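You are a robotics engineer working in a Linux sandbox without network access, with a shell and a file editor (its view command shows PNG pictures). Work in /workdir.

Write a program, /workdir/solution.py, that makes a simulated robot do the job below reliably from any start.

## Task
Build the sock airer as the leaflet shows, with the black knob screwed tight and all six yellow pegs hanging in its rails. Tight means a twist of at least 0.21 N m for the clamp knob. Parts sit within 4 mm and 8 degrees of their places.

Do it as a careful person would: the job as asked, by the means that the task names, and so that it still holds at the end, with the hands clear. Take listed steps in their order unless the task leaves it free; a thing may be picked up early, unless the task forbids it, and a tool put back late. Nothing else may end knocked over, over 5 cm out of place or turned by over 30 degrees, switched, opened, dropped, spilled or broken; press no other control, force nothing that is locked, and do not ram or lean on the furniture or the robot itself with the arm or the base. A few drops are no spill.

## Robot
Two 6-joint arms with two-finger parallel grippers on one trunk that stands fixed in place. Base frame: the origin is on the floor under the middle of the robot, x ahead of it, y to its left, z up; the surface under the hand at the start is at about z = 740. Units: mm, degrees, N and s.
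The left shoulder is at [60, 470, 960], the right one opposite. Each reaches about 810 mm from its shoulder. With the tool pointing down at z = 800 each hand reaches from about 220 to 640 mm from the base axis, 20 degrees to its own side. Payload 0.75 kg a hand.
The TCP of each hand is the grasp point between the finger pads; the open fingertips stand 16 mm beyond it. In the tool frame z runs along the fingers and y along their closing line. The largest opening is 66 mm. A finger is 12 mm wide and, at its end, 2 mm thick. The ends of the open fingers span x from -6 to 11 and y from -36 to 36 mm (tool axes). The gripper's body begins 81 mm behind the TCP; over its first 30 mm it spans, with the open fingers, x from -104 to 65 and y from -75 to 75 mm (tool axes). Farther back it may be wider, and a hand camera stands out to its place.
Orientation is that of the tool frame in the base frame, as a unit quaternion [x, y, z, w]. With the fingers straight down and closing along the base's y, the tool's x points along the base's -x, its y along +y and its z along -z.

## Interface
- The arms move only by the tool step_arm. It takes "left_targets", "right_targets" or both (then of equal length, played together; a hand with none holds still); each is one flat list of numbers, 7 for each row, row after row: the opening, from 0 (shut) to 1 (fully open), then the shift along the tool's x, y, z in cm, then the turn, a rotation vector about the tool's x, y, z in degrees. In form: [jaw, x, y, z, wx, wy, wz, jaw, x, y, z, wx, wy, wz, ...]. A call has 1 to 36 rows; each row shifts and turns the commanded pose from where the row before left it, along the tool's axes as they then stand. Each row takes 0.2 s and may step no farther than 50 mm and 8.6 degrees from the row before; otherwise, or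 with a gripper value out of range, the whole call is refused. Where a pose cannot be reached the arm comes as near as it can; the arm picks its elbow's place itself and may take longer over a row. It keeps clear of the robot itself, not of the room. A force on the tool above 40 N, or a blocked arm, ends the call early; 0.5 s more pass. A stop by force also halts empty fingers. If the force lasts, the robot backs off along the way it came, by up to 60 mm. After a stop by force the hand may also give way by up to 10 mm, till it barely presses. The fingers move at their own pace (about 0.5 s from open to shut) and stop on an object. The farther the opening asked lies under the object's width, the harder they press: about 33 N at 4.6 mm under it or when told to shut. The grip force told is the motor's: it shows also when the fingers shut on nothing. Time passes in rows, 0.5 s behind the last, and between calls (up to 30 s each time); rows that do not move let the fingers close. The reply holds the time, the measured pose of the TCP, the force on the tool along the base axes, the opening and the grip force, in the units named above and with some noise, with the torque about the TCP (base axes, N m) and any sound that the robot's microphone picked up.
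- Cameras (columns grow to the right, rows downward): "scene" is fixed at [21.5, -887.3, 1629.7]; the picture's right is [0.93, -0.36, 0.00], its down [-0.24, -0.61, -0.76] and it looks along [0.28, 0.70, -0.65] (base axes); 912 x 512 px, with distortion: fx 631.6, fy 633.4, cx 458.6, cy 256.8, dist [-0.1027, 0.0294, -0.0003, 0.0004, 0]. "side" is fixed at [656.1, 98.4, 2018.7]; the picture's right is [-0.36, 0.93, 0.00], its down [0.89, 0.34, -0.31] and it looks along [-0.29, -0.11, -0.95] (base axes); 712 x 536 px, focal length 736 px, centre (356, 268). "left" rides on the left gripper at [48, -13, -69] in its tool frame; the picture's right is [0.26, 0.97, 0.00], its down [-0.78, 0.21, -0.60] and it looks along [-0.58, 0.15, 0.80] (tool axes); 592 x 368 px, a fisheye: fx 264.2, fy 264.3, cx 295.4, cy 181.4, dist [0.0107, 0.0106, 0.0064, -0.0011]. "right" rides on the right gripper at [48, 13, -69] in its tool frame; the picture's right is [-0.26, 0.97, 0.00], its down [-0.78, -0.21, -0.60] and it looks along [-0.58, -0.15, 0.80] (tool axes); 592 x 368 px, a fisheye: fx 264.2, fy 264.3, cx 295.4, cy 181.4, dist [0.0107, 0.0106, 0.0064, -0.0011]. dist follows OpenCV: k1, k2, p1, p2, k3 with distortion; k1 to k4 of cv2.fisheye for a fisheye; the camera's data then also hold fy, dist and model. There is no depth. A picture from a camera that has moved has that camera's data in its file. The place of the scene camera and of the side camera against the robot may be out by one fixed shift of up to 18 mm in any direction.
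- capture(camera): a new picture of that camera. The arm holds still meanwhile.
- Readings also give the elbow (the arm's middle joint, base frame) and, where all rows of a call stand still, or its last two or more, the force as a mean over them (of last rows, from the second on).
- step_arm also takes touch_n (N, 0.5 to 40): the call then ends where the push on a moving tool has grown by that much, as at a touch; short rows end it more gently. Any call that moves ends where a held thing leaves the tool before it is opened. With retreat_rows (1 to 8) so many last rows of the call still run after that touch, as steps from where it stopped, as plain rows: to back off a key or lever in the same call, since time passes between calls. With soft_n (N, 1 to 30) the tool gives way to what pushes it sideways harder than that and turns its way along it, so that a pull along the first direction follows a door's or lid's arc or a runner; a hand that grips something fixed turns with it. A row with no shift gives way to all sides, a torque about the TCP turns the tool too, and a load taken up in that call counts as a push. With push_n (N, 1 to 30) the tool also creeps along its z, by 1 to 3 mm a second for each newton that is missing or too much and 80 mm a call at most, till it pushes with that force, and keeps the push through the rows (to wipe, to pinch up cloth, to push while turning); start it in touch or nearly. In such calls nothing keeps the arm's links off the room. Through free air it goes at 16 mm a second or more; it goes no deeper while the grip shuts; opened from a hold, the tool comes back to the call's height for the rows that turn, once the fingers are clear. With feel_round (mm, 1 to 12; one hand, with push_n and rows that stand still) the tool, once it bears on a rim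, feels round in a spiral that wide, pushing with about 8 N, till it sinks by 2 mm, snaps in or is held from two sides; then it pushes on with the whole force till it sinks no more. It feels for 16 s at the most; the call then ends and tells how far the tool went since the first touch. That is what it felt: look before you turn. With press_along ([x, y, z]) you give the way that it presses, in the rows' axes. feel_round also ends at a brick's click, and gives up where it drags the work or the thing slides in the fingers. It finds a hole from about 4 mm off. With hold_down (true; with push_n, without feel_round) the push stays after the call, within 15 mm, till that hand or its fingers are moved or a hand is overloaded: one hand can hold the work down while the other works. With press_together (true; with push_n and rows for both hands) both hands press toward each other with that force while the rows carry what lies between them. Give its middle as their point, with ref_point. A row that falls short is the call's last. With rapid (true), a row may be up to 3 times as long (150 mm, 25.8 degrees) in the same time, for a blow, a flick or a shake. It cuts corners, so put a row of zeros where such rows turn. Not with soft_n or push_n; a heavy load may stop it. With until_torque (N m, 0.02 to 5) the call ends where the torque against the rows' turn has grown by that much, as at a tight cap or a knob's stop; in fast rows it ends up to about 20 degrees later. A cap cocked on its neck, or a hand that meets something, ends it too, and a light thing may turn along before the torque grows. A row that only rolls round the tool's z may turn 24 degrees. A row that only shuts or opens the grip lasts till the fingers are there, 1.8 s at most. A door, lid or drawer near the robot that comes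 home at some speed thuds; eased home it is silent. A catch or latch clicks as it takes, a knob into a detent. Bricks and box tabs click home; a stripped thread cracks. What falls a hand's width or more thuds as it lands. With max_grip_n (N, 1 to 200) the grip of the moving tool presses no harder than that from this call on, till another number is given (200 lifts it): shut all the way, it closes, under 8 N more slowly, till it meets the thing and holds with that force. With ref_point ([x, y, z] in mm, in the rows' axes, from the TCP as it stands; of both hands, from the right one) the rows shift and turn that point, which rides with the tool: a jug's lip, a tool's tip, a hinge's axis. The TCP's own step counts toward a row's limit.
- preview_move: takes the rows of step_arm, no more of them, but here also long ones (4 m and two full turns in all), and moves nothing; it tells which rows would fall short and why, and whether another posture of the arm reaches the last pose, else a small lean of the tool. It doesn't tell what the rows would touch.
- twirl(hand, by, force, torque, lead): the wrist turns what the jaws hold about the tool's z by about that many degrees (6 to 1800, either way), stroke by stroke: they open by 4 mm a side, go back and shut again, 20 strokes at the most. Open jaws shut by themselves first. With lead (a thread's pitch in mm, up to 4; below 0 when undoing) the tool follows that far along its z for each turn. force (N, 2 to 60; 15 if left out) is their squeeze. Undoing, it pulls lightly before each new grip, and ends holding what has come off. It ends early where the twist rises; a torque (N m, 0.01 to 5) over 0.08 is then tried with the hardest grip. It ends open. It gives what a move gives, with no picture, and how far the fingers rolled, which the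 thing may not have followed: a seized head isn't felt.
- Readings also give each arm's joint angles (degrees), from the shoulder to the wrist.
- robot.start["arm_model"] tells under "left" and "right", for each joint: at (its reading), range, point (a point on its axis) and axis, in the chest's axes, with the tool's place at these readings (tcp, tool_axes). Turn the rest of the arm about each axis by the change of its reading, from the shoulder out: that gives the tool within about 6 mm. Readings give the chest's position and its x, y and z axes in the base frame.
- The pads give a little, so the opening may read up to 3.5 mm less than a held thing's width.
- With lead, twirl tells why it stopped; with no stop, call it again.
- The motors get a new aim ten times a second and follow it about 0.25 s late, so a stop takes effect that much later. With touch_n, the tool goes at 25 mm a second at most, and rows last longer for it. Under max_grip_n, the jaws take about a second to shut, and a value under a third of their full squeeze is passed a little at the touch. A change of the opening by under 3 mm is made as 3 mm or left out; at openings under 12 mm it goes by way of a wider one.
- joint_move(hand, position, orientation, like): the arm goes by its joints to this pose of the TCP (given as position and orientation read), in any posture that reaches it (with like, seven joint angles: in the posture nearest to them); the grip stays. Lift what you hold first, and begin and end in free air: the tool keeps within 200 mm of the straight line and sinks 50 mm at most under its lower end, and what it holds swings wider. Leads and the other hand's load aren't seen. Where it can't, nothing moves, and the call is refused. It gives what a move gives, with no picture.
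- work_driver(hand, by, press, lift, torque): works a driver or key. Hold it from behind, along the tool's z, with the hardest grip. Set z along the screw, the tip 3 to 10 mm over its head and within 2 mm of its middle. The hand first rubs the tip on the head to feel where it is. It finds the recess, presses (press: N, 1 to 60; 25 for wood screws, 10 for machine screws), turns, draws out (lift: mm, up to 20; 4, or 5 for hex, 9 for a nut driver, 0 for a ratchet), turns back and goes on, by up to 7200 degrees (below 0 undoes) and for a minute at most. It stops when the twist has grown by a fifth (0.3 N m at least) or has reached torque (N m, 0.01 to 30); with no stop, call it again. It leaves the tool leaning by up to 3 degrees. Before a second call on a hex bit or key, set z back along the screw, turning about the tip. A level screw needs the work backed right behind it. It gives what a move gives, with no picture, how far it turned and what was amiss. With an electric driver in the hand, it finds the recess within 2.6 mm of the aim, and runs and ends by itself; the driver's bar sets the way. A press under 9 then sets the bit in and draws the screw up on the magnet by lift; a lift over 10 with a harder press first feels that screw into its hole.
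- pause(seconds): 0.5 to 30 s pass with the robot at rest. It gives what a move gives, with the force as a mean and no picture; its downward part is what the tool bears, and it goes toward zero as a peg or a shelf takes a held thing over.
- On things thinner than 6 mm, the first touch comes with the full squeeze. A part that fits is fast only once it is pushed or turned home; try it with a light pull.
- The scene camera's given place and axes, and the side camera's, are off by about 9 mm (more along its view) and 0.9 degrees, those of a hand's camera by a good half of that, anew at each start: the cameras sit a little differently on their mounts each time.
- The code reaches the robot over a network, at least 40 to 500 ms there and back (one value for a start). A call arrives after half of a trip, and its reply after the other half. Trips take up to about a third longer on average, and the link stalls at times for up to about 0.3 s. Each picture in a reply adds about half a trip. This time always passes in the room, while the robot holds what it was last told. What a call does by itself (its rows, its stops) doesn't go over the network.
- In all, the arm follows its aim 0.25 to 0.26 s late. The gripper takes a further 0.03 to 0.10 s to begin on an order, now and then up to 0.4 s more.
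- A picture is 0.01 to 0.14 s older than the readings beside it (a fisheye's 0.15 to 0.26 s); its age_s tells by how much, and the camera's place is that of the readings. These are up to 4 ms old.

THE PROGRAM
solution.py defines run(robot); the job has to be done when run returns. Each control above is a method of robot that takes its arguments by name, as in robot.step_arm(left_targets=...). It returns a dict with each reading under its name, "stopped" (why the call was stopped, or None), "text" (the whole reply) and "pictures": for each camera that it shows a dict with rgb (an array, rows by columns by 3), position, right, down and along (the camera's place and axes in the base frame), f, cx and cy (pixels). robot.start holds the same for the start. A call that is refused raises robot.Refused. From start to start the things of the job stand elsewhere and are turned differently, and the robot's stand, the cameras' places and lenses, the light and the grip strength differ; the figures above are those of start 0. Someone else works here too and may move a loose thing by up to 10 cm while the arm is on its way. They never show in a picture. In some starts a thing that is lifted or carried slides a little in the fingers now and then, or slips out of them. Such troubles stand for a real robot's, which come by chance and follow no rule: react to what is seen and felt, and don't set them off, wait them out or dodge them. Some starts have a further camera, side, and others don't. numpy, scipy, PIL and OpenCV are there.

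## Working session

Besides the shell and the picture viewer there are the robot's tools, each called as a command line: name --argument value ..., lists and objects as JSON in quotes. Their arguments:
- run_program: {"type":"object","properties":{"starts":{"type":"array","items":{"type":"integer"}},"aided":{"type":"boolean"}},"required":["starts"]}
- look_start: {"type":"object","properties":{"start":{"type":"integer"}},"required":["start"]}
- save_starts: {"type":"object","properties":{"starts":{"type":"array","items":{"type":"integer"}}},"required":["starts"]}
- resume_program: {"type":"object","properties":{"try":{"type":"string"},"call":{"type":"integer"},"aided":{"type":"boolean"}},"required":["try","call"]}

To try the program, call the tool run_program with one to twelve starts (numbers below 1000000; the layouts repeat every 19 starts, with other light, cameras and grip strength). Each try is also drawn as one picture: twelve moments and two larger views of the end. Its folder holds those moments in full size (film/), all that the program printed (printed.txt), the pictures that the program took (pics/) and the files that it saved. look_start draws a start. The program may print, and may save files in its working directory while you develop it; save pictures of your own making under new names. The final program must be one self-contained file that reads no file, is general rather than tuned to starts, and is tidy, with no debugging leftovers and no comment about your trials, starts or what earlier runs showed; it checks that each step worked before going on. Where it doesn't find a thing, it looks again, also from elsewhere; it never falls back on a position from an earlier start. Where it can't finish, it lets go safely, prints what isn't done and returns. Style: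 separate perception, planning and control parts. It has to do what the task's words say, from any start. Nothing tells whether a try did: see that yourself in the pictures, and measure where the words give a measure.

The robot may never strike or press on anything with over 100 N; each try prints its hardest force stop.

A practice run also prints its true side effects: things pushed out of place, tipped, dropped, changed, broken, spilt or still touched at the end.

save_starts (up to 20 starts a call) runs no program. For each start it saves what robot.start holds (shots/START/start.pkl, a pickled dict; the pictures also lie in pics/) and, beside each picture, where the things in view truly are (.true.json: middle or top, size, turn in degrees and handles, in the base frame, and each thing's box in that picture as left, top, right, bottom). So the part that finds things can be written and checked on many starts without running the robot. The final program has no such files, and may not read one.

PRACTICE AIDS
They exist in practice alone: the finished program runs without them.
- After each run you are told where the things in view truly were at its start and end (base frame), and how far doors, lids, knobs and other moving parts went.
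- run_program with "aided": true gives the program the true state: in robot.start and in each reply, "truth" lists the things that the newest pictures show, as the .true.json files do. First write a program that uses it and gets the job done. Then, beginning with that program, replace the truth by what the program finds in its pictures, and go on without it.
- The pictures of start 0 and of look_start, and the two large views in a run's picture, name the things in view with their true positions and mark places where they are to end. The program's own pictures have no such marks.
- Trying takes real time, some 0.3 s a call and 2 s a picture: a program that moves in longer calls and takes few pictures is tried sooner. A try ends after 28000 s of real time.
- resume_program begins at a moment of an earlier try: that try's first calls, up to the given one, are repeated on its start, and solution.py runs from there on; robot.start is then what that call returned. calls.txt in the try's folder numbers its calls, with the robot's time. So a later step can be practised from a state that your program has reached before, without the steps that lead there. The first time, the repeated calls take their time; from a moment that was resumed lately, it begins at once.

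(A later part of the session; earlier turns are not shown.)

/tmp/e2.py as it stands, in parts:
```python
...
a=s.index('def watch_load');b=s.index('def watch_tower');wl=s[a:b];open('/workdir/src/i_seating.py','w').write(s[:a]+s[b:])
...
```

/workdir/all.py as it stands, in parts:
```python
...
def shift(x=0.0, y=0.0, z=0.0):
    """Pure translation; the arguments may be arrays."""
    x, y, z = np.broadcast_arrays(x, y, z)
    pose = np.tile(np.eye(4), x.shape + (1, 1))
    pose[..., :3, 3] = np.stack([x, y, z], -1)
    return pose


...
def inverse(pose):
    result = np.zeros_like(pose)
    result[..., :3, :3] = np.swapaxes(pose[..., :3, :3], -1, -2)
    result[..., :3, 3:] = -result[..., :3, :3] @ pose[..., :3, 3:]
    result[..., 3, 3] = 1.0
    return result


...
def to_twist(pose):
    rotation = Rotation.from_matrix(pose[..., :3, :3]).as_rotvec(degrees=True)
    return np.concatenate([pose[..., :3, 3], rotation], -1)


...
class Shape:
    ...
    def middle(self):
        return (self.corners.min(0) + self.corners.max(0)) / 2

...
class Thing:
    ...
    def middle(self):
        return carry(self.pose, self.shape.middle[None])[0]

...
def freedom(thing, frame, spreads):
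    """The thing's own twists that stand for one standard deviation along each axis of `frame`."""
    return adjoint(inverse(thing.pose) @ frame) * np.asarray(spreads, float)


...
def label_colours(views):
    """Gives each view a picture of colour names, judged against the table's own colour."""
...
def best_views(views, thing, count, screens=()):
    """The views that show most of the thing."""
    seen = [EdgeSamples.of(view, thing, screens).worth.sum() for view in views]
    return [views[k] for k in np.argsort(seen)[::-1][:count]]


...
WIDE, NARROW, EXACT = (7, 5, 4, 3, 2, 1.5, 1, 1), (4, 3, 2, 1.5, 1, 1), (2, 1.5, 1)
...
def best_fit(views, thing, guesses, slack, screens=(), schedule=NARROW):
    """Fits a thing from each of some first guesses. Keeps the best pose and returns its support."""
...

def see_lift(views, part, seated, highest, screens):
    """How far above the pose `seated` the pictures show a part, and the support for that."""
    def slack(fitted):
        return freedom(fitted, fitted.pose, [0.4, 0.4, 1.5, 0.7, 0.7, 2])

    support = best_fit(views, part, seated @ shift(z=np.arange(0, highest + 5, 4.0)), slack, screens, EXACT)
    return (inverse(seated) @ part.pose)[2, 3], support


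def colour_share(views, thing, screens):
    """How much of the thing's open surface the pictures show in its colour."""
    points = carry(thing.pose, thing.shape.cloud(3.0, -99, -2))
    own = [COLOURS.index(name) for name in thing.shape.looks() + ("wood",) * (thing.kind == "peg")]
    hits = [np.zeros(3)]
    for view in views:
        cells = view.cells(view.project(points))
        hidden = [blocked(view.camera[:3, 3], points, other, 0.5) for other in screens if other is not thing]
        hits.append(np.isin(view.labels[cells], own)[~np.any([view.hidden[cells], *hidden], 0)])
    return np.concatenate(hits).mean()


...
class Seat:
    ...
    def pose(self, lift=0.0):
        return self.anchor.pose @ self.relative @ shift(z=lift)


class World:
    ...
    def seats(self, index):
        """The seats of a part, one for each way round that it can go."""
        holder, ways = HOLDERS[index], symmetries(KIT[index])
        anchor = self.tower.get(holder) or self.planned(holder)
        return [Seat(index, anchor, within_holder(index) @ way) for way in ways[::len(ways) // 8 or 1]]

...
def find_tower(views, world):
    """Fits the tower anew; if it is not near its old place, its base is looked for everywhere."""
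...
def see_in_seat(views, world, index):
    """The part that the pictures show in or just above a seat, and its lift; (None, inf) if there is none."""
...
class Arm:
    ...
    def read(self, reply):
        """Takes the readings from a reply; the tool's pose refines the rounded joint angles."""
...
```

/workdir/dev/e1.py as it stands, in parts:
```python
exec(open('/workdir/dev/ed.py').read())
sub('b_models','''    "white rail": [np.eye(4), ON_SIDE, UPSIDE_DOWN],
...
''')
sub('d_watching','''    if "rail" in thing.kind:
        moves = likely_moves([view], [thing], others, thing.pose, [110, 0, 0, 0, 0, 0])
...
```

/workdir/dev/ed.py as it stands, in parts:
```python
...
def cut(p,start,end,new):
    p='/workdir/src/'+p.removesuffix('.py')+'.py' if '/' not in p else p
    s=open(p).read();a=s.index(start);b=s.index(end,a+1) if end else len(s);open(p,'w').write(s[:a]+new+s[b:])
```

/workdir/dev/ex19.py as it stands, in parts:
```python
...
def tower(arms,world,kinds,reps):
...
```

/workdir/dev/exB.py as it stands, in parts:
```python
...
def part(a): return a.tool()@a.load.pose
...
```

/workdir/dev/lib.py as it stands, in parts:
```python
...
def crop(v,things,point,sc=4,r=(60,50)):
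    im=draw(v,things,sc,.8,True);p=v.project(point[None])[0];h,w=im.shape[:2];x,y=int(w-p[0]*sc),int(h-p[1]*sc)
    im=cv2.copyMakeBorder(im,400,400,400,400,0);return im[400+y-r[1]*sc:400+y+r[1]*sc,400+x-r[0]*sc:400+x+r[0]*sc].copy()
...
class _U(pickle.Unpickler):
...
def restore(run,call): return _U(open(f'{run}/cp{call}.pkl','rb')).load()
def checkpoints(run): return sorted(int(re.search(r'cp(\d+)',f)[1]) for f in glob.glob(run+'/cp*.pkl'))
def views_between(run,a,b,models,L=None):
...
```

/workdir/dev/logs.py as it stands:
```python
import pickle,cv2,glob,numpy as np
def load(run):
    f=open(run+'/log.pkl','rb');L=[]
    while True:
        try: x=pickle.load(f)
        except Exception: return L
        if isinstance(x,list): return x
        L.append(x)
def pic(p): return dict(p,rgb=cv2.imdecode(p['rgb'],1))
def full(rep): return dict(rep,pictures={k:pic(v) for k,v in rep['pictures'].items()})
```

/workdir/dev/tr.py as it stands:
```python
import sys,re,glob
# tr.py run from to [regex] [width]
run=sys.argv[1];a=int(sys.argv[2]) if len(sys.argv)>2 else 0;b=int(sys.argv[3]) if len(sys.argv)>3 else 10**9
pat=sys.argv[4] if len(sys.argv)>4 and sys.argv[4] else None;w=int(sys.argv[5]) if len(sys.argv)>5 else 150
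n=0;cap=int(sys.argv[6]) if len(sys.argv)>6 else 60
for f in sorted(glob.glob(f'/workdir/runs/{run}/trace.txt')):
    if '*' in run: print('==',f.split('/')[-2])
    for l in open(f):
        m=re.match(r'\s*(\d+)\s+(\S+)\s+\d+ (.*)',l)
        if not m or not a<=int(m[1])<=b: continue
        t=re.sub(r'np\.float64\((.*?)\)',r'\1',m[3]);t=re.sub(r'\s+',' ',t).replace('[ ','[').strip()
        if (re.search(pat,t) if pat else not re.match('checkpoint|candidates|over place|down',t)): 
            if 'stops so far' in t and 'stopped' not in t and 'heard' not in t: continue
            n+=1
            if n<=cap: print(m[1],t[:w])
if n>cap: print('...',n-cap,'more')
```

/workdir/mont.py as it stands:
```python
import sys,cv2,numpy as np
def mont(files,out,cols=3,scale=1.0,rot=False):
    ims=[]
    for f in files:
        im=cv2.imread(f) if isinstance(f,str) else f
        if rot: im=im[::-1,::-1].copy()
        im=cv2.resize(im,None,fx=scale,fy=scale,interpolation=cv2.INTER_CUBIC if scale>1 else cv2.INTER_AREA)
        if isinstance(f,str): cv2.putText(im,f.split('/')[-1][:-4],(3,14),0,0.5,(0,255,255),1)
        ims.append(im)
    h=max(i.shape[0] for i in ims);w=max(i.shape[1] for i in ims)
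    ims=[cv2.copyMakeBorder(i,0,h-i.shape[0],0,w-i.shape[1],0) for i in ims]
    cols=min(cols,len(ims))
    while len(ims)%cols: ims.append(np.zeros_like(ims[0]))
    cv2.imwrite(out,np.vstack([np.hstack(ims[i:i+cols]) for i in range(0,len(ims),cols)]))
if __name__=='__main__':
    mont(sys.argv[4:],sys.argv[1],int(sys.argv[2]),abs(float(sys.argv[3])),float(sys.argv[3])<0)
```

```bash
cd /workdir; cat dev/ed.py dev/t52.py dev/t59.py dev/lib.py dev/build.py
```

```text
def sub(p,a,b,n=1):
    p='/workdir/src/'+p.removesuffix('.py')+'.py' if '/' not in p else p
    s=open(p).read();assert s.count(a)>=1,(p,a);open(p,'w').write(s.replace(a,b) if n==0 else s.replace(a,b,n))
def cut(p,start,end,new):
    p='/workdir/src/'+p.removesuffix('.py')+'.py' if '/' not in p else p
    s=open(p).read();a=s.index(start);b=s.index(end,a+1) if end else len(s);open(p,'w').write(s[:a]+new+s[b:])
import lib
from lib import *
from multiprocessing import Pool
def one(a):
    r,a,b=a;run=f'/workdir/runs/{r}';job=restore(run,a);w=job.world;w.daring=0;views=views_between(run,a,b,job.models)[-16:];out=[]
    lib.TRACE=lambda *x,**k:out.append(' '.join(f'{k[:5]}{v*100:.0f}' for k,v in x[1]) if x[0]=='still there' else f'{x[1]}:{x[2]:.0f}/{x[3]*100:.0f}/{x[4]*100:.0f}' if x[0]=='in seat' and x[4]>.3 else f'{x[1:3]} {[t for t in x[3] if t[3]<.9 or "rail" in t[0]]}' if x[0]=='stock' else '')
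    t0=time.time();survey(views,w);return f'{r}/{a} {time.time()-t0:.0f}s '+' '.join(o for o in out if o)
if __name__=='__main__':
  with Pool(2) as p:
    for r in p.imap(one,eval(sys.argv[1])): print(r,flush=True)
# see_lift variants on logged SEATED views
exec(open('/workdir/dev/lib.py').read())
from multiprocessing import Pool
def variant(views,part,seated,highest,screens,sl,sch):
    s=best_fit(views,part,seated@shift(z=np.arange(0,highest+5,4.)),lambda f:freedom(f,f.pose,sl),screens,sch);return (inverse(seated)@part.pose)[2,3],s
def one(run):
    lv=logged_views(run);out=[]
    for l in open(run+'/trace.txt'):
        m=re.search(r'SEATED (\D+) (\S+) (\S+)\s+\[v(\d+)',l)
        if not m: continue
        n=int(m[4]);v,(part,),k=lv[n];_,th,_=lv[n-1];v.camera,v.tool=k['camera'],k['tool'];v.mask_fingers();kind=m[1]
        if kind=='peg': 
            rail=min([t for t in th if 'rail' in t.kind],key=lambda t:t.distance(part.middle()[None])[0]);seated=min([rail.pose@shift(x,0,-32) for x in PEG_HOLES[rail.kind]],key=lambda p:length(p[:2,3]-part.pose[:2,3]))
        else: i=KIT.index(kind);seated=th[HOLDERS[i]].pose@within_holder(i)
        seated=min(seated@symmetries(kind),key=lambda p:gap(p,part.pose)[1])
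        out.append((run[-11:],n,kind,[variant([v],Thing(kind,seated),seated,ENTRY[kind],th,*a) for a in(([.4,.4,1.5,.7,.7,2],EXACT),([.4,.4,1.5,.7,.7,2],NARROW),([1,1,1.5,1.5,1.5,3],NARROW),([1,1,1.5,1.5,1.5,3],WIDE))]))
    return out
with Pool(2) as p: R=sum(p.map(one,sorted(glob.glob('/workdir/runs/03[47]_*'))),[])
for kind in dict.fromkeys(KIT[1:]):
    a=np.array([r[3] for r in R if r[2]==kind]);print(kind,len(a),'median sup',np.median(a[:,:,1],0),'lift sd',np.median(np.abs(a[:,:,0]-np.median(a[:,0,0])),0))
for r in R:
    a=np.array(r[3])
    if a[:,1].min()<.4 or not all(is_home(r[2],l) for l in a[:,0]): print(*r[:3],' '.join('%.0f/%.2f'%tuple(x) for x in a))
import sys,glob,pickle,time,json
sys.path[:0]=['/workdir/dev','/workdir']
exec(compile(''.join(open(f).read() for f in sorted(glob.glob('/workdir/src/*.py'))),'/workdir/all.py','exec'))
open('/workdir/all.py','w').write(''.join(open(f).read() for f in sorted(glob.glob('/workdir/src/*.py'))))
def TRACE(*a,**k): pass
def CHECK(*a): pass
from logs import load,full,pic
from mont import mont
np.set_printoptions(suppress=True,linewidth=220,precision=2)
cv2.setNumThreads(1)
KIND={'airer base':'base','airer post':'post','square hub':'hub','white rail':'white rail','red rail':'red rail','sock peg':'peg','round clamp disc':'disc','clamp knob':'knob','peg block':'peg block','post block':'post block','roller cover':'cover'}
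def tcp(rep,h): return pose_of(Rotation.from_quat(rep[h+'_orientation']).as_matrix(),rep[h+'_position'])
def campose(p): return pose_of(Rotation.from_matrix(np.c_[p['right'],p['down'],p['along']]).as_matrix(),p['position'])
def survey_views(run,use_cam=True):
    L=load(run);models={h:ArmModel(h) for h in SIDES};views=[];st=L[0][2];truth={}
    rm={h:inverse(tcp(st,h))@campose(st['pictures'][h]) for h in SIDES}
    for n,k,r in L:
        if isinstance(r,dict):
            for t in r.get('truth',[]): truth.setdefault((t['name'],round(t['centre'][0]/8),round(t['centre'][1]/8)),t)
        if n in('step_arm','start'): last=r
        if n=='capture':
            h=k['camera'];p=pic(r['pictures'][h]);T=campose(p)@inverse(rm[h]) if use_cam else tcp(last,h)
            views.append(View(p,models[h],solve_joints(SHOULDERS[h],T),last[h+'_width']))
    return models,views,list(truth.values())
def truth_things(truth):
    return [Thing(KIND[t['name']],shift(*t['centre'][:2],t['foot_top_z'][0])@turn('z',t['yaw'])) for t in truth if t['name'] in KIND and t['tilt']<5]
def draw(v,things,sc=2,gamma=.8,match=False):
    im=cv2.resize((255*(v.image[...,::-1]/255)**gamma).astype(np.uint8),None,fx=sc,fy=sc,interpolation=cv2.INTER_CUBIC)
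    for t in things:
        s=EdgeSamples.of(v,t,things)
        if len(s.points)<2: continue
        s.match(1)
        for p,o,w in zip(s.pixels,s.offsets,s.weights): cv2.circle(im,tuple(np.round(((p+.5)*sc-.5)*16).astype(int)),int(6*sc),(255,0,255) if w>0 and abs(o)<.9 or not match else (255,255,0),-1,cv2.LINE_AA,4)
    return im[::-1,::-1].copy()
def calibrated(run):
    models,views,truth=survey_views(run);e,c,th=pickle.load(open('/workdir/dev/cal7.pkl','rb'))[run]
    for h in SIDES: models[h].errors=e[h].copy()
    for v,cc in zip(views,c): v.place(cc);v.mask_fingers()
    return models,views,[Thing(k,p) for k,p in th],truth
def compare(things,truth):
    tt=[t for t in truth if t['name'] in KIND];A=[];B=[]
    for t in things:
        if t.kind in('base','hub','disc','red rail','white rail','post block'):
            c=[x for x in tt if KIND[x['name']]==t.kind]
            if c: A.append(t.middle()[:2]);B.append(c[0]['centre'][:2])
    A=np.array(A);B=np.array(B);a=A-A.mean(0);b=B-B.mean(0);th=np.degrees(np.arctan2((a[:,0]*b[:,1]-a[:,1]*b[:,0]).sum(),(a*b).sum()))
    G=shift(*B.mean(0))@turn('z',th)@shift(*-A.mean(0));out=[]
    for t in things:
        c=[x for x in tt if KIND[x['name']]==t.kind];m=carry(G,t.middle()[None])[0]
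        if not c: continue
        x=min(c,key=lambda x:length(m[:2]-x['centre'][:2]));p=360/len(symmetries(t.kind));dy=(heading((G@t.pose)[:3,0])-x['yaw']+p/2)%p-p/2
        e=length(m[:2]-x['centre'][:2])
        if e>2.5 or (p>20 and abs(dy)>7) or (t.pose[2,2]<.9)!=(x['tilt']>20): out.append(f"{t.kind} {e:.1f}mm {dy:.0f}deg up{t.pose[2,2]:.1f}/{x['tilt']}")
    return f'n={len(things)} gauge {B.mean(0)-A.mean(0)} {th:.1f}',out
def topview(g,things):
    im=np.zeros(g.heights.shape+(3,),np.uint8);im[g.table]=(0,80,0);hm=cv2.applyColorMap(np.clip(g.heights*.9,0,255).astype(np.uint8),cv2.COLORMAP_JET);im[g.heights>0]=hm[g.heights>0]
    im=cv2.resize(im,None,fx=3,fy=3,interpolation=cv2.INTER_NEAREST)
    for t in things:
        for h in t.hulls(): cv2.polylines(im,[cv2.convexHull((((h[:,:2]-g.origin)/g.step+.5)*3)[:,::-1].astype(np.int32))],True,(255,255,255))
    return im[::-1,::-1].copy()
import re
def watch_views(run):
    tags={int(m[2]):int(m[1]) for l in open(run+'/trace.txt') for m in [re.match(r'\s*(\d+).* watch .*\[v(\d+)\]',l)] if m}
    L=load(run)
    for n,k,r in L:
        if n=='capture': p=r['pictures'][k['camera']]
        if n=='note' and k['tag']=='view' and k['n'] in tags:
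            m=ArmModel(k['side']);m.errors=k['errors'];v=View(pic(p),m,k['joints'],k['opening']);th=[Thing(*t) for t in k['things']];held=None
            last=th[-1]
            if len(th)>1 and last.distance(carry(k['tool'],PAD[None]))[0]<1 and k['opening']<np.max(GRIPS[last.kind][2])+2:
                held=th.pop();held.pose=v.tool@inverse(k['tool'])@held.pose;v.hidden|=v.covered_by(held.hulls())
            tower={}
            for t in th:
                if t.kind=='peg':
                    i=min(range(7,13),key=lambda i:length((tower[HOLDERS[i]].pose@within_holder(i))[:3,3]-t.pose[:3,3]))
                else: i=KIT.index(t.kind)
                tower[i]=t
            yield k['n'],tags[k['n']],v,tower,held
def crop(v,things,point,sc=4,r=(60,50)):
    im=draw(v,things,sc,.8,True);p=v.project(point[None])[0];h,w=im.shape[:2];x,y=int(w-p[0]*sc),int(h-p[1]*sc)
    im=cv2.copyMakeBorder(im,400,400,400,400,0);return im[400+y-r[1]*sc:400+y+r[1]*sc,400+x-r[0]*sc:400+x+r[0]*sc].copy()
def logged_views(run):
    L=load(run);out={}
    for n,k,r in L:
        if n=='capture': p=pic(r['pictures'][k['camera']])
        if n=='note' and k['tag']=='view':
            m=ArmModel(k['side']);m.errors=k['errors'];out[k['n']]=(View(p,m,k['joints'],k['opening']),[Thing(*t) for t in k['things']],k)
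    return out
import io as _io
class _U(pickle.Unpickler):
    def persistent_load(s,p):
        if p=='refused': return KeyError
        if p=='rgb': return np.zeros((368,592,3),np.uint8)
        if p.startswith('ground:'):
            g=Ground.__new__(Ground);g.__dict__.update(pickle.load(open(p[7:],'rb')));return g
        return None if p=='robot' else SHAPES[p[6:]] if p.startswith('shape:') else globals()[p[6:]]
    def find_class(s,m,n): return globals()[n] if m=='__main__' else super().find_class(m,n)
def restore(run,call): return _U(open(f'{run}/cp{call}.pkl','rb')).load()
def checkpoints(run): return sorted(int(re.search(r'cp(\d+)',f)[1]) for f in glob.glob(run+'/cp*.pkl'))
def views_between(run,a,b,models,L=None):
    L=L or load(run);st=L[0][2];rm={h:inverse(tcp(st,h))@campose(st['pictures'][h]) for h in SIDES};c=0;out=[];last=st
    for n,k,r in L[1:]:
        if n=='note': continue
        c+=1
        if n=='capture':
            if a<c<=b:
                h=k['camera'];p=pic(r['pictures'][h]);v=View(p,models[h],solve_joints(SHOULDERS[h],campose(p)@inverse(rm[h])),last[h+'_width']);v.call=c;out.append(v)
        elif isinstance(r,dict): last=r
    return out
"""build.py dev [run call] [extra.py] | final"""
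import sys,glob,re
src=''.join(open(f).read() for f in sorted(glob.glob('/workdir/src/*.py')))
if sys.argv[1]=='final':
    src=''.join(l for l in src.splitlines(True) if not re.match(r'\s*(TRACE|CHECK)\(',l))
    open('/workdir/solution.py','w').write(src)
else:
    a=sys.argv[2:];extra=open(a.pop()).read() if a and a[-1].endswith('.py') else ''
    cp=repr(f'/workdir/runs/{a[0]}/cp{a[1]}.pkl') if a else None
    open('/workdir/solution.py','w').write(src+open('/workdir/dev/rec.py').read()+f'''
def main(job):
    job.build(); job.clear_hands()
    print("Not done: " + ", ".join(job.undone()) if job.undone() else "The airer is built.")
{extra}
def run(robot):
    import resource
    r = Recorder(robot, {a[1] if a else 0})
    try: main(RESTORE({cp}) if {cp} else Job(r))
    except Exception: print(_tb.format_exc()[-700:]); TRACE(_tb.format_exc())
    finally: r.save(); print("cpu", round(_tm.process_time()), "MB", resource.getrusage(0).ru_maxrss >> 10, "calls", r.calls, "t", r.time)
''')
```

```bash
cd /workdir; cat src/h_skills.py; cat dev/rec.py
```

```text
# ======================================================================================
# Control: taking things and putting them down
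# ======================================================================================

PARKED = np.array([5.0, -25.0, 110.0, 0.0, 90.0, 0.0])
PEG_WIDTH_DIVIDE = 18.05  # The opening reads less than this on the narrow side of a peg's head, more on the wide one.


def mirrored(joints, side):
    """Joint angles given for the left arm, for either arm."""
    return np.array(joints, float) * (MIRROR if side == "right" else 1)


def unhindered(stopped):
    if stopped:
        raise Trouble("the arm was stopped on its way")


def travel_to(arm, world, joints):
    arm.drift = np.eye(4)
    if joint_margin(joints) < -3:
        raise Trouble("a pose is out of reach")
    body = Body(arm.model, max(arm.opening, 66 * arm.jaw), arm.load)
    path = plan_path(body, world.obstacles(), arm.joints, joints)
    if path is None:
        raise Trouble("there is no clear path")
    unhindered(arm.follow(path[1:], 22 if arm.load else 36, learn=False))
    if np.abs(arm.joints - joints).max() > 1.5:  # The robot has shifted the commanded pose of its own accord.
        arm.take_over(arm.command)


def park(arm, world):
    if travel(arm.joints, mirrored(PARKED, arm.side)) > 60:
        travel_to(arm, world, mirrored(PARKED, arm.side))


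def close_in(arm, goal, tolerance):
    for _ in range(3):
        unhindered(arm.glide(goal))
        if gap(arm.tool(), goal)[0] < tolerance or arm.force[2] > 14:
            break


def look_at(arm, world, thing):
    """Corrects what is known of a loose thing by a close look."""
    view, before = arm.look(), thing.pose
    support = see_loose(view, thing, world.things)
    TRACE("look at", thing.kind, support, to_twist(inverse(before) @ thing.pose), view=view, things=world.things)
    if support < DOUBTFUL:
        thing.pose = before
        raise Trouble(f"the {thing.kind} is not where it was")


def watch_load(arm, view):
    if arm.load and see_held(view, arm.load) < DOUBTFUL - 0.1:
        TRACE("lost", view=view, things=[Thing(arm.load.kind, view.tool @ arm.load.pose)])
        raise Trouble(f"the {arm.load.kind} is not to be seen in the fingers")


def glance(arm, world, schedule, reach=(12, 24)):
    """Takes a picture, and corrects by it the held part, the tower, and where the hand is.

    Returns the view, how much of the tower should be in sight, and the support for it.
    """
    view = arm.look()
    watch_load(arm, view)
    in_sight = tower_in_sight([view], world.tower, world.things).sum()
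    support = see_tower([view], world.tower, world.things, schedule, reach) if in_sight > 15 else 0.0
    if support > DOUBTFUL:
        arm.drift = view.tool @ inverse(arm.model.tool(view.joints))
    TRACE("watch", in_sight, support, to_twist(inverse(arm.model.tool(view.joints)) @ view.tool)[:3], np.array([heading(t.pose[:3, 0]) for t in stack_of(world.tower)][:5]), view=view, things=list(world.tower.values()) + ([Thing(arm.load.kind, view.tool @ arm.load.pose)] if arm.load else []))
    return view, in_sight, support


def grip(arm, world, thing, grasp):
    """Closes the fingers on a thing, after a close look at it."""
    planned = thing.pose_in_grip() @ grasp.pose
    arm.jaw = grasp.opening / 66
    travel_to(arm, world, arm.model.joints(planned @ shift(z=-BACK_OFF)))
    unhindered(arm.glide(planned @ shift(z=15 - BACK_OFF)))
    look_at(arm, world, thing)
    tool = thing.pose_in_grip() @ grasp.pose
    distance, angle = gap(planned, tool)
    if distance > 8 or angle > 12:
        raise Rethink(f"the {thing.kind} lies differently")
    close_in(arm, tool @ shift(z=-8), 2)
    unhindered(arm.glide(tool))
    offset = to_twist(inverse(arm.tool()) @ tool)
    arm.set_opening(0)
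    TRACE("gripped", thing.kind, arm.opening, grasp.width, offset)
    if not -3.6 < arm.opening - grasp.width < 2:
        withdraw(arm, grasp.opening)
        raise Trouble(f"the fingers missed the {thing.kind}")
    if thing.kind == "peg" and (arm.opening > PEG_WIDTH_DIVIDE) != (grasp.width > 19):
        withdraw(arm, grasp.opening)
        thing.pose = thing.pose @ turn("z", 90)
        raise Rethink("the peg lies the other way round")
    world.things.remove(thing)
    arm.origin = thing.pose
    arm.load, arm.grasp = Thing(thing.kind, from_twist(offset * [1, 0, 1, 0, 1, 0]) @ inverse(grasp.pose)), grasp


def pick(arm, world, thing, grasp):
    grip(arm, world, thing, grasp)
    unhindered(arm.glide(shift(z=rise_of(thing)) @ arm.tool(), learn=False))


def withdraw(arm, opening):
    arm.set_opening(opening)
    arm.glide(arm.tool() @ shift(z=-BACK_OFF), pace=12, learn=False)


def let_go(arm, world):
    arm.relax()
    thing, arm.load = Thing(arm.load.kind, arm.tool() @ arm.load.pose), None
    world.things.append(thing)
    withdraw(arm, arm.grasp.opening)
    return thing


def hold_at(arm, pose):
    """The pose of the tool that has the held thing at a pose."""
    return pose @ inverse(arm.load.pose)


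def miss(arm, pose):
    """The twist from a pose to that of the held thing."""
    return to_twist(inverse(pose) @ arm.tool() @ arm.load.pose)


def put_down(arm, world, goal):
    travel_to(arm, world, arm.model.joints(hold_at(arm, shift(z=rise_of(Thing(arm.load.kind, goal))) @ goal)))
    view = arm.look()
    see_held(view, arm.load)
    TRACE("over place", view=view, things=[Thing(arm.load.kind, view.tool @ arm.load.pose)])
    close_in(arm, hold_at(arm, shift(z=8) @ goal), 2)
    arm.glide(hold_at(arm, shift(z=-1.5) @ goal), pace=4, learn=False)
    TRACE("down", miss(arm, goal))
    if miss(arm, goal)[2] > 7:
        raise Trouble(f"something lies under the {arm.load.kind}")
    thing = let_go(arm, world)
    thing.pose = shift(*(thing.middle() - carry(goal, thing.shape.middle[None])[0])[:2]) @ goal
    look_at(arm, world, thing)


def slide_base(arm, world, base, grasp, goal):
    """Drags the base over the table, taking some of its weight."""
    grip(arm, world, base, grasp)
    way = way_of_base(base.pose, goal)
    ahead = shift(*4 * unit(goal[:3, 3] - base.pose[:3, 3]))
    stopped = arm.glide(*hold_at(arm, shift(z=16) @ np.array([*way, ahead @ goal])), pace=4, learn=False)
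    TRACE("slid", stopped, miss(arm, goal), arm.force)
    base = let_go(arm, world)
    base.pose = felt = shift(*base.pose[:2, 3], TABLE_Z) @ turn("z", heading(base.pose[:3, 0]))
    look_at(arm, world, base)
    turned = to_twist(inverse(felt) @ base.pose)[5]
    base.pose = base.pose @ turn("z", -np.clip(0.7 * turned, -2, 2))


def may_be_lifted(arm, world):
    """The base is too heavy for that, and a knob on its thread would bring the post along."""
    held = Thing(arm.load.kind, arm.tool() @ arm.load.pose)
    is_on_thread = held.kind == "knob" and POST in world.tower and world.tower[POST].distance(held.middle()[None])[0] < 10.5
    return held.kind != "base" and not is_on_thread


def put_aside(arm, world):
    """Puts down the load on some free place other than the one under it, after a look at the load and at the airer."""
    held = Thing(arm.load.kind, arm.tool() @ arm.load.pose)
    if Body(arm.model, arm.opening, arm.load).clearance(world.obstacles(), arm.joints) < 10:
        arm.glide(shift(z=rise_of(held)) @ arm.tool(), learn=False)
    view = arm.look()
    see_held(view, arm.load, 63 * (arm.grasp.width < grasps_of(held.kind)[3].min()))
    if len(world.tower) == 1 and tower_in_sight([view], world.tower, world.things).sum() > 60:
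        see_tower([view], world.tower, world.things, WIDE, (110, 0))
    held.pose = shift(z=TABLE_Z - held.lowest()) @ held.pose
    place = place_for_load(arm.model, arm.load, arm.grasp.opening, world.obstacles().plus(held))
    put_down(arm, world, arm.origin if place is None else place)


def empty_hand(arm, world):
    """Puts down whatever the hand holds, and gets the hand clear of the things."""
    if arm.load and may_be_lifted(arm, world):
        put_aside(arm, world)
    elif arm.load:
        let_go(arm, world)
    elif Body(arm.model, arm.opening).clearance(world.obstacles(), arm.joints) < 5:
        withdraw(arm, min(arm.opening + 13, 66) if arm.jaw == 0 else arm.opening)


def drop_load(arm, world):
    if arm.load:
        let_go(arm, world)

# ---- dev only: recorder -------------------------------------------------------------
import pickle as _pk, time as _tm, traceback as _tb, os as _os, sys as _sys, io as _io
np.set_printoptions(suppress=True, linewidth=200, precision=2)
cv2.setNumThreads(1)
class _Stream:
    def __init__(s): s.f = open("log.pkl", "wb")
    def append(s, x): _pk.dump(x, s.f); s.f.flush()
class Recorder:
    now = None
    def __init__(s, robot, first=0):
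        s._r = robot; s.start = robot.start; s.Refused = robot.Refused; s.calls = s.first = first; s.time = robot.start.get("time")
        s.log = _Stream(); s.log.append(("start", {}, s._strip(robot.start))); s.trace = open("trace.txt", "w", buffering=1); s.shots = 0; Recorder.now = s
    def _strip(s, rep):
        out = dict(rep)
        out["pictures"] = {k: dict(v, rgb=cv2.imencode(".png", v["rgb"], [cv2.IMWRITE_PNG_COMPRESSION, 1])[1]) for k, v in rep.get("pictures", {}).items()}
        return out
    def note(s, tag, **kw): s.log.append(("note", dict(kw, tag=tag), None))
    def __getattr__(s, name):
        if name.startswith("__"): raise AttributeError(name)
        def call(**kw):
            s.calls += 1
            try: rep = getattr(s._r, name)(**kw)
            except s.Refused as e:
                s.log.append((name, kw, str(e))); TRACE("REFUSED", name, str(e)); raise
            s.time = rep.get("time", s.time)
            extra = [l for l in rep["text"].split("\n") if not l.startswith(("time", "left", "right", "chest", "stops so far"))]
            if extra and name != "capture": TRACE("says", name, extra)
            s.log.append((name, kw, s._strip(rep))); return rep
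        return call
    def save(s): s.log.f.close()
def _draw(v, things, sc=2, gamma=.8):
    im = cv2.resize((255 * (v.image[..., ::-1] / 255) ** gamma).astype(np.uint8), None, fx=sc, fy=sc, interpolation=cv2.INTER_CUBIC)
    for t in things:
        s = EdgeSamples.of(v, t, things)
        if len(s.points) < 2: continue
        s.match(1)
        for p, o, w in zip(s.pixels, s.offsets, s.weights): cv2.circle(im, tuple(np.round(((p + .5) * sc - .5) * 16).astype(int)), int(7 * sc), (255, 0, 255) if w > 0 and abs(o) < .9 else (255, 255, 0), -1, cv2.LINE_AA, 4)
    return im[::-1, ::-1].copy()
def TRACE(*a, view=None, things=()):
    r = Recorder.now
    if r is None: return
    tag = ""
    if view is not None:
        r.shots += 1; tag = " [v%03d]" % r.shots; cv2.imwrite("v%03d.jpg" % r.shots, _draw(view, list(things)), [cv2.IMWRITE_JPEG_QUALITY, 88])
        r.note("view", n=r.shots, call=r.calls, camera=view.camera.copy(), tool=view.tool.copy(), joints=view.joints, opening=view.opening, side=view.model.side, errors=view.model.errors.copy(), things=[(t.kind, t.pose.copy()) for t in things])
    print("%4d %6.1f %4.0f" % (r.calls, r.time, _tm.process_time()), *("%.2f" % x if isinstance(x, float) else x for x in a), tag, file=r.trace)
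class _P(_pk.Pickler):
    def persistent_id(s, o):
        if isinstance(o, Recorder): return "robot"
        if o is Recorder.now.Refused: return "refused"
        if isinstance(o, np.ndarray) and o.shape == (368, 592, 3): return "rgb"
        if isinstance(o, Ground):
            if not hasattr(o, "path"):
                o.path = _os.path.abspath("ground%d.pkl" % Recorder.now.calls); _pk.dump(o.__dict__, open(o.path, "wb"))
            return "ground:" + o.path
        if isinstance(o, Shape): return "shape:" + next(k for k, v in SHAPES.items() if v is o)
        if isinstance(o, type) and globals().get(o.__name__) is o: return "class:" + o.__name__
class _U(_pk.Unpickler):
    def persistent_load(s, p):
        if p == "refused": return Recorder.now.Refused if Recorder.now else KeyError
        if p == "rgb": return np.zeros((368, 592, 3), np.uint8)
        if p.startswith("ground:"):
            g = Ground.__new__(Ground); g.__dict__.update(_pk.load(open(p[7:], "rb"))); return g
        return Recorder.now if p == "robot" else SHAPES[p[6:]] if p.startswith("shape:") else globals()[p[6:]]
    def find_class(s, m, n): return globals()[n] if m == "__main__" else super().find_class(m, n)
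def CHECK(state):
    r = Recorder.now
    if r.calls - r.first > 1150: raise SystemError("dev cap")
    _P(open("cp%d.pkl" % r.calls, "wb")).dump(state); TRACE("checkpoint", r.calls)
def RESTORE(path): return _U(open(path, "rb")).load()
def shoulder_torque(arm):
    return float(np.cross((arm.reading[:3, 3] - SHOULDERS[arm.side]) / 1000, arm.force) @ -turn("z", arm.joints[0])[:3, 1])
```

```bash
cd /workdir; export OMP_NUM_THREADS=1; cat > /tmp/e4.py <<'E'
exec(open('/workdir/dev/ed.py').read())
cut('d_watching','def see_lift','def colour_share','''def see_lift(views, part, seated, highest, screens):
    """How far above the pose `seated` the pictures show a part, and the support for that."""
    def slack(fitted):
        return freedom(fitted, fitted.pose, spreads)

    spreads, schedule = ([0.4, 0.4, 1.5, 0.7, 0.7, 2], EXACT) if part.kind == "knob" else ([1, 1, 1.5, 1.5, 1.5, 3], NARROW)
    support = best_fit(views, part, seated @ shift(z=np.arange(0, highest + 5, 4.0)), slack, screens, schedule)
    return (inverse(seated) @ part.pose)[2, 3], support


''')
E
python /tmp/e4.py; python dev/tr.py 037_start30 360 420 'SEATED|in seat|stock|TROUBLE|checkpoint' 200 30; ls runs/037_start30/cp* | tr '\n' ' ' | sed 's#runs/037_start30/##g'
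```

```text
375 SEATED red rail -0.45 0.17 [v064]
375 TROUBLE the red rail is not in its seat ['step', 'add_part', 'seat', 'insert']
375 checkpoint 375
411 in seat 4 0.85 0.25 0.74
411 in seat 4 11.11 0.28 0.85
411 in seat 3 0.10 0.61 0.87
411 in seat 3 0.10 0.61 0.87
411 in seat 7 4.33 0.13 0.00
411 in seat 7 16.13 0.17 0.00
411 in seat 8 4.30 0.15 0.03
411 in seat 8 50.49 0.17 0.04
411 in seat 9 4.64 0.17 0.11
411 in seat 9 50.84 0.18 0.07
411 in seat 10 4.71 0.23 0.05
411 in seat 10 4.71 0.23 0.05
411 stock [0, 1, 2, 3] ['red rail'] [('peg', [586.0, -252.0, 772.0], -116, 1.0), ('peg', [489.0, -205.0, 772.0], -58, 1.0), ('knob', [479.0, -260.0, 751.0], 10, 1.0), ('peg', [469.0, 377.0, 772.0], -108, 
cp1044.pkl cp1064.pkl cp1098.pkl cp1134.pkl cp119.pkl cp136.pkl cp2.pkl cp214.pkl cp262.pkl cp307.pkl cp327.pkl cp349.pkl cp37.pkl cp375.pkl cp427.pkl cp450.pkl cp502.pkl cp53.pkl cp563.pkl cp623.pkl cp679.pkl cp68.pkl cp741.pkl cp793.pkl cp81.pkl cp821.pkl cp831.pkl cp867.pkl cp921.pkl cp948.pkl cp970.pkl cp99.pkl cp999.pkl 
```

```bash
cd /workdir; for s in 51 54 55; do echo == $s; python dev/tr.py 037_start$s 0 2000 'TROUBLE|stock' 130 14; done
```

```text
== 51
37 stock [] [] [('base', [466.0, -7.0, 766.0], 83, 1.0), ('hub', [484.0, -153.0, 746.0], 7, 1.0), ('disc', [320.0, 10.0, 745.0], 7, 1
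== 54
37 stock [] [] [('base', [448.0, 12.0, 766.0], 88, 1.0), ('hub', [465.0, -148.0, 746.0], -6, 1.0), ('disc', [323.0, -2.0, 745.0], 13,
176 TROUBLE the post is not in its seat ['step', 'add_part', 'seat', 'insert']
214 stock [0, 1] [] [('hub', [465.0, -148.0, 746.0], -6, 1.0), ('red rail', [416.0, 117.0, 749.0], 0, 1.0), ('white rail', [426.0, 239
342 TROUBLE the knob is not in its seat ['step', 'add_part', 'seat', 'insert']
376 stock [0, 1, 2, 3, 4, 5] [] [('peg', [589.0, -289.0, 772.0], 75, 1.0), ('peg', [376.0, -342.0, 772.0], -176, 1.0), ('peg', [436.0,
379 TROUBLE the knob is not where it was ['step', 'add_part', 'seat', 'pick', 'grip', 'look_at']
414 stock [0, 1, 2, 3, 4, 5] [] [('peg', [589.0, -289.0, 772.0], 75, 1.0), ('peg', [376.0, -343.0, 772.0], -179, 1.0), ('peg', [436.0,
414 TROUBLE no way to take the knob ['step', 'add_part', 'free']
447 stock [0, 1, 2, 3, 4, 5] [] [('peg', [589.0, -289.0, 772.0], 75, 1.0), ('peg', [376.0, -343.0, 772.0], -179, 1.0), ('peg', [436.0,
447 TROUBLE no way to take the knob ['step', 'add_part', 'free']
482 stock [0, 1, 2, 3, 4, 5] [] [('peg', [589.0, -289.0, 772.0], 76, 1.0), ('peg', [376.0, -342.0, 772.0], -178, 1.0), ('peg', [436.0,
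482 TROUBLE no way to take the knob ['step', 'add_part', 'free']
515 stock [0, 1, 2, 3, 4, 5] [] [('peg', [589.0, -289.0, 772.0], 75, 1.0), ('peg', [376.0, -343.0, 772.0], -178, 1.0), ('peg', [436.0,
515 TROUBLE no way to take the knob ['step', 'add_part', 'free']
... 4 more
== 55
37 stock [] [] [('base', [475.0, 13.0, 766.0], 3, 1.0), ('hub', [523.0, -144.0, 746.0], 52, 1.0), ('disc', [441.0, 277.0, 745.0], 14,
141 TROUBLE the post is not in its seat ['step', 'add_part', 'seat', 'insert']
177 stock [0, 1] [] [('hub', [523.0, -143.0, 746.0], 52, 1.0), ('disc', [442.0, 277.0, 745.0], 14, 1.0), ('red rail', [446.0, 115.0, 7
244 TROUBLE the red rail is not in its seat ['step', 'add_part', 'seat', 'insert']
280 stock [0, 1, 2, 3] [] [('disc', [441.0, 277.0, 745.0], 14, 1.0), ('peg', [474.0, -368.0, 772.0], 177, 1.0), ('peg', [328.0, -312.0
451 TROUBLE the knob does not go in ['step', 'add_part', 'seat', 'insert']
452 TROUBLE clearing a pose is out of reach
453 TROUBLE clearing a pose is out of reach
454 TROUBLE clearing a pose is out of reach
493 stock [0, 1, 2, 3, 4, 5] [] [('peg', [473.0, -368.0, 772.0], 177, 1.0), ('peg', [328.0, -312.0, 772.0], 71, 1.0), ('peg', [391.0, 
493 TROUBLE no way to take the knob ['step', 'add_part', 'free']
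528 stock [0, 1, 2, 3, 4, 5] [] [('peg', [474.0, -368.0, 772.0], 178, 1.0), ('peg', [328.0, -312.0, 772.0], 70, 1.0), ('peg', [390.0, 
553 TROUBLE the knob is not in its seat ['step', 'add_part', 'seat', 'insert']
585 stock [0, 1, 2, 3, 4, 5] ['knob'] [('peg', [473.0, -368.0, 772.0], 177, 1.0), ('peg', [328.0, -312.0, 772.0], 69, 1.0), ('peg', [3
... 15 more
```

```bash
cd /workdir/dev; export OMP_NUM_THREADS=1; ls ../runs/037_start54/cp* ../runs/037_start55/cp* | sed 's#../runs/037_start##' | tr '\n' ' '; echo; python t52.py "[('037_start30',375,411),('037_start55',244,280),('037_start54',176,214),('037_start55',141,177)]"
```

```text
54/cp101.pkl 54/cp176.pkl 54/cp2.pkl 54/cp214.pkl 54/cp237.pkl 54/cp260.pkl 54/cp285.pkl 54/cp308.pkl 54/cp342.pkl 54/cp37.pkl 54/cp376.pkl 54/cp379.pkl 54/cp414.pkl 54/cp447.pkl 54/cp482.pkl 54/cp515.pkl 54/cp53.pkl 54/cp549.pkl 54/cp582.pkl 54/cp71.pkl 54/cp85.pkl 55/cp115.pkl 55/cp141.pkl 55/cp177.pkl 55/cp199.pkl 55/cp2.pkl 55/cp224.pkl 55/cp244.pkl 55/cp280.pkl 55/cp303.pkl 55/cp326.pkl 55/cp37.pkl 55/cp451.pkl 55/cp493.pkl 55/cp52.pkl 55/cp528.pkl 55/cp553.pkl 55/cp606.pkl 55/cp616.pkl 55/cp674.pkl 55/cp68.pkl 55/cp708.pkl 55/cp741.pkl 55/cp773.pkl 55/cp80.pkl 55/cp807.pkl 55/cp838.pkl 55/cp98.pkl multiprocessing.pool.RemoteTraceback: 
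"""
Traceback (most recent call last):
  File "/workdir/dev/t52.py", line 7, in one
    t0=time.time();survey(views,w);return f'{r}/{a} {time.time()-t0:.0f}s '+' '.join(o for o in out if o)
                   ~~~~~~^^^^^^^^^
  File "/workdir/all.py", line 1544, in survey
    world.things += find_things(views, world.missing(KIT + FURNISHINGS), world.things, tower[1:], world.foreign)
                                                                                                  ^^^^^^^^^^^^^
AttributeError: 'World' object has no attribute 'foreign'. Did you mean: 'foreseen'?
"""

The above exception was the direct cause of the following exception:

Traceback (most recent call last):
  File "/workdir/dev/t52.py", line 10, in <module>
    for r in p.imap(one,eval(sys.argv[1])): print(r,flush=True)
             ~~~~~~^^^^^^^^^^^^^^^^^^^^^^^
AttributeError: 'World' object has no attribute 'foreign'
```

```bash
cd /workdir/dev; export OMP_NUM_THREADS=1; python - <<'E'
s=open('lib.py').read()
s=s.replace("def restore(run,call): return _U(open(f'{run}/cp{call}.pkl','rb')).load()","""def restore(run,call):
    job=_U(open(f'{run}/cp{call}.pkl','rb')).load()
    if job.world and not hasattr(job.world,'foreign'): job.world.foreign=_U(open(f'{run}/cp{checkpoints(run)[1]}.pkl','rb')).load().world.ground
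    return job""")
open('lib.py','w').write(s)
E
python t52.py "[('037_start30',375,411),('037_start55',244,280),('037_start54',176,214),('037_start55',141,177),('037_start54',342,376),('037_start55',553,585),('037_start55',451,493)]"
```

```text
037_start30/375 19s 4:1/26/74 4:9/32/86 3:0/63/87 3:0/63/87 peg b69 post 80 peg76 peg69 cover57 knob74 peg72 disc73 peg74 peg68 peg73 red r37 ([0, 1, 2, 3], ['red rail']) []
037_start55/244 15s 4:9/70/67 4:9/71/67 3:1/60/91 3:1/60/91 disc72 peg b71 post 82 peg72 peg66 peg68 cover64 peg74 peg73 peg74 post64 knob70 red r71 ([0, 1, 2, 3], []) [('knob', [310.0, 272.0, 755.0], 125, 0.0), ('red rail', [339.0, -35.0, 936.0], -108, 1.0)]
037_start54/176 13s 1:1/65/82 1:1/65/82 hub82 red r81 white80 peg b79 post 85 peg78 peg75 peg72 peg75 knob80 cover67 peg75 disc81 peg77 post74 ([0, 1], []) [('red rail', [416.0, 117.0, 749.0], 0, 1.0), ('white rail', [426.0, 239.0, 749.0], 148, 1.0)]
037_start55/141 18s 1:1/64/88 1:1/64/88 hub85 disc73 red r73 white67 peg b72 post 82 peg73 peg68 peg67 cover59 peg72 knob44 peg72 peg74 post62 ([0, 1], []) [('red rail', [446.0, 115.0, 749.0], 0, 1.0), ('white rail', [415.0, 181.0, 749.0], 3, 1.0), ('knob', [311.0, 272.0, 755.0], 125, 0.0)]
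037_start54/342 21s 6:0/16/32 6:13/19/71 5:-0/79/99 5:-0/79/99 7:6/28/33 7:7/32/34 peg b78 post 85 peg79 peg75 peg74 peg75 cover66 peg77 peg78 post78 ([0, 1, 2, 3, 4, 5], ['knob']) []
037_start55/553 19s 6:-1/34/52 6:-1/34/52 5:-0/52/53 5:-0/52/53 12:-0/23/59 12:51/35/55 peg b72 post 82 peg78 peg65 peg69 cover62 peg75 peg74 peg75 post59 ([0, 1, 2, 3, 4, 5], ['knob']) []
037_start55/451 20s 6:1/8/58 6:1/8/58 5:0/70/89 5:0/70/89 12:4/23/53 12:51/26/33 peg b72 post 81 peg75 peg67 peg66 cover60 peg77 peg74 peg73 post65 ([0, 1, 2, 3, 4, 5], ['knob']) []
```

```bash
cd /workdir; export OMP_NUM_THREADS=1; grep -h 'stock' runs/037_start55/trace.txt | grep -o "^ *[0-9]* \|('knob', [^)]*)" | tr '\n' ' '; echo; python - <<'E'
import json
for t in json.load(open('/workdir/shots/17/pics/000_scene.true.json')) if 0 else []: print(t)
import glob;f=glob.glob('/workdir/shots/17/pics/*scene*.true.json')[0];d=json.load(open(f))
for t in (d if isinstance(d,list) else d['things']):
    if 'knob' in t['name']: print(t)
E
cat > dev/t60.py <<'E'
from lib import *
run='/workdir/runs/037_start30';job=restore(run,375);w=job.world;views=views_between(run,375,411,job.models)[-16:]
label_colours(views);find_tower(views,w);part,lift=see_in_seat(views,w,4);print(lift,to_twist(inverse(w.seats(4)[0].pose())@part.pose))
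vs=best_views(views,part,4,list(w.tower.values()))
ims=[crop(v,[part],part.middle(),3,(100,75)) for v in vs]
cv2.imwrite('/workdir/view/a.png',np.vstack([np.hstack(ims[:2]),np.hstack(ims[2:])]))
E
cd dev; python t60.py
```

```text
  37  ('knob', [327.0, 1.0, 755.0], 131, 0.0)  177  ('knob', [311.0, 272.0, 755.0], -55, 0.0)  280  ('knob', [310.0, 272.0, 755.0], -55, 0.0)  493  ('knob', [597.0, -199.0, 755.0], 90, 0.0)  528  ('knob', [382.0, -512.0, 751.0], 10, 1.0)  585   606   653   674   708  ('knob', [596.0, -199.0, 755.0], 91, 0.0)  741  ('knob', [596.0, -199.0, 755.0], 90, 0.0)  773  ('knob', [596.0, -199.0, 755.0], 90, 0.0)  807  ('knob', [596.0, -199.0, 755.0], 91, 0.0)  838  ('knob', [596.0, -199.0, 755.0], 90, 0.0) 
{'name': 'clamp knob', 'centre': [324.0, 1.0, 751.0], 'size': [32.0, 32.0, 22.0], 'yaw': -28.0, 'tilt': 0, 'foot_top_z': [740.0, 762.0], 'box': [422, 248, 439, 267]}
8.602864971047666 [ 1.72  0.06  8.6  -1.43  0.69  1.16]
```

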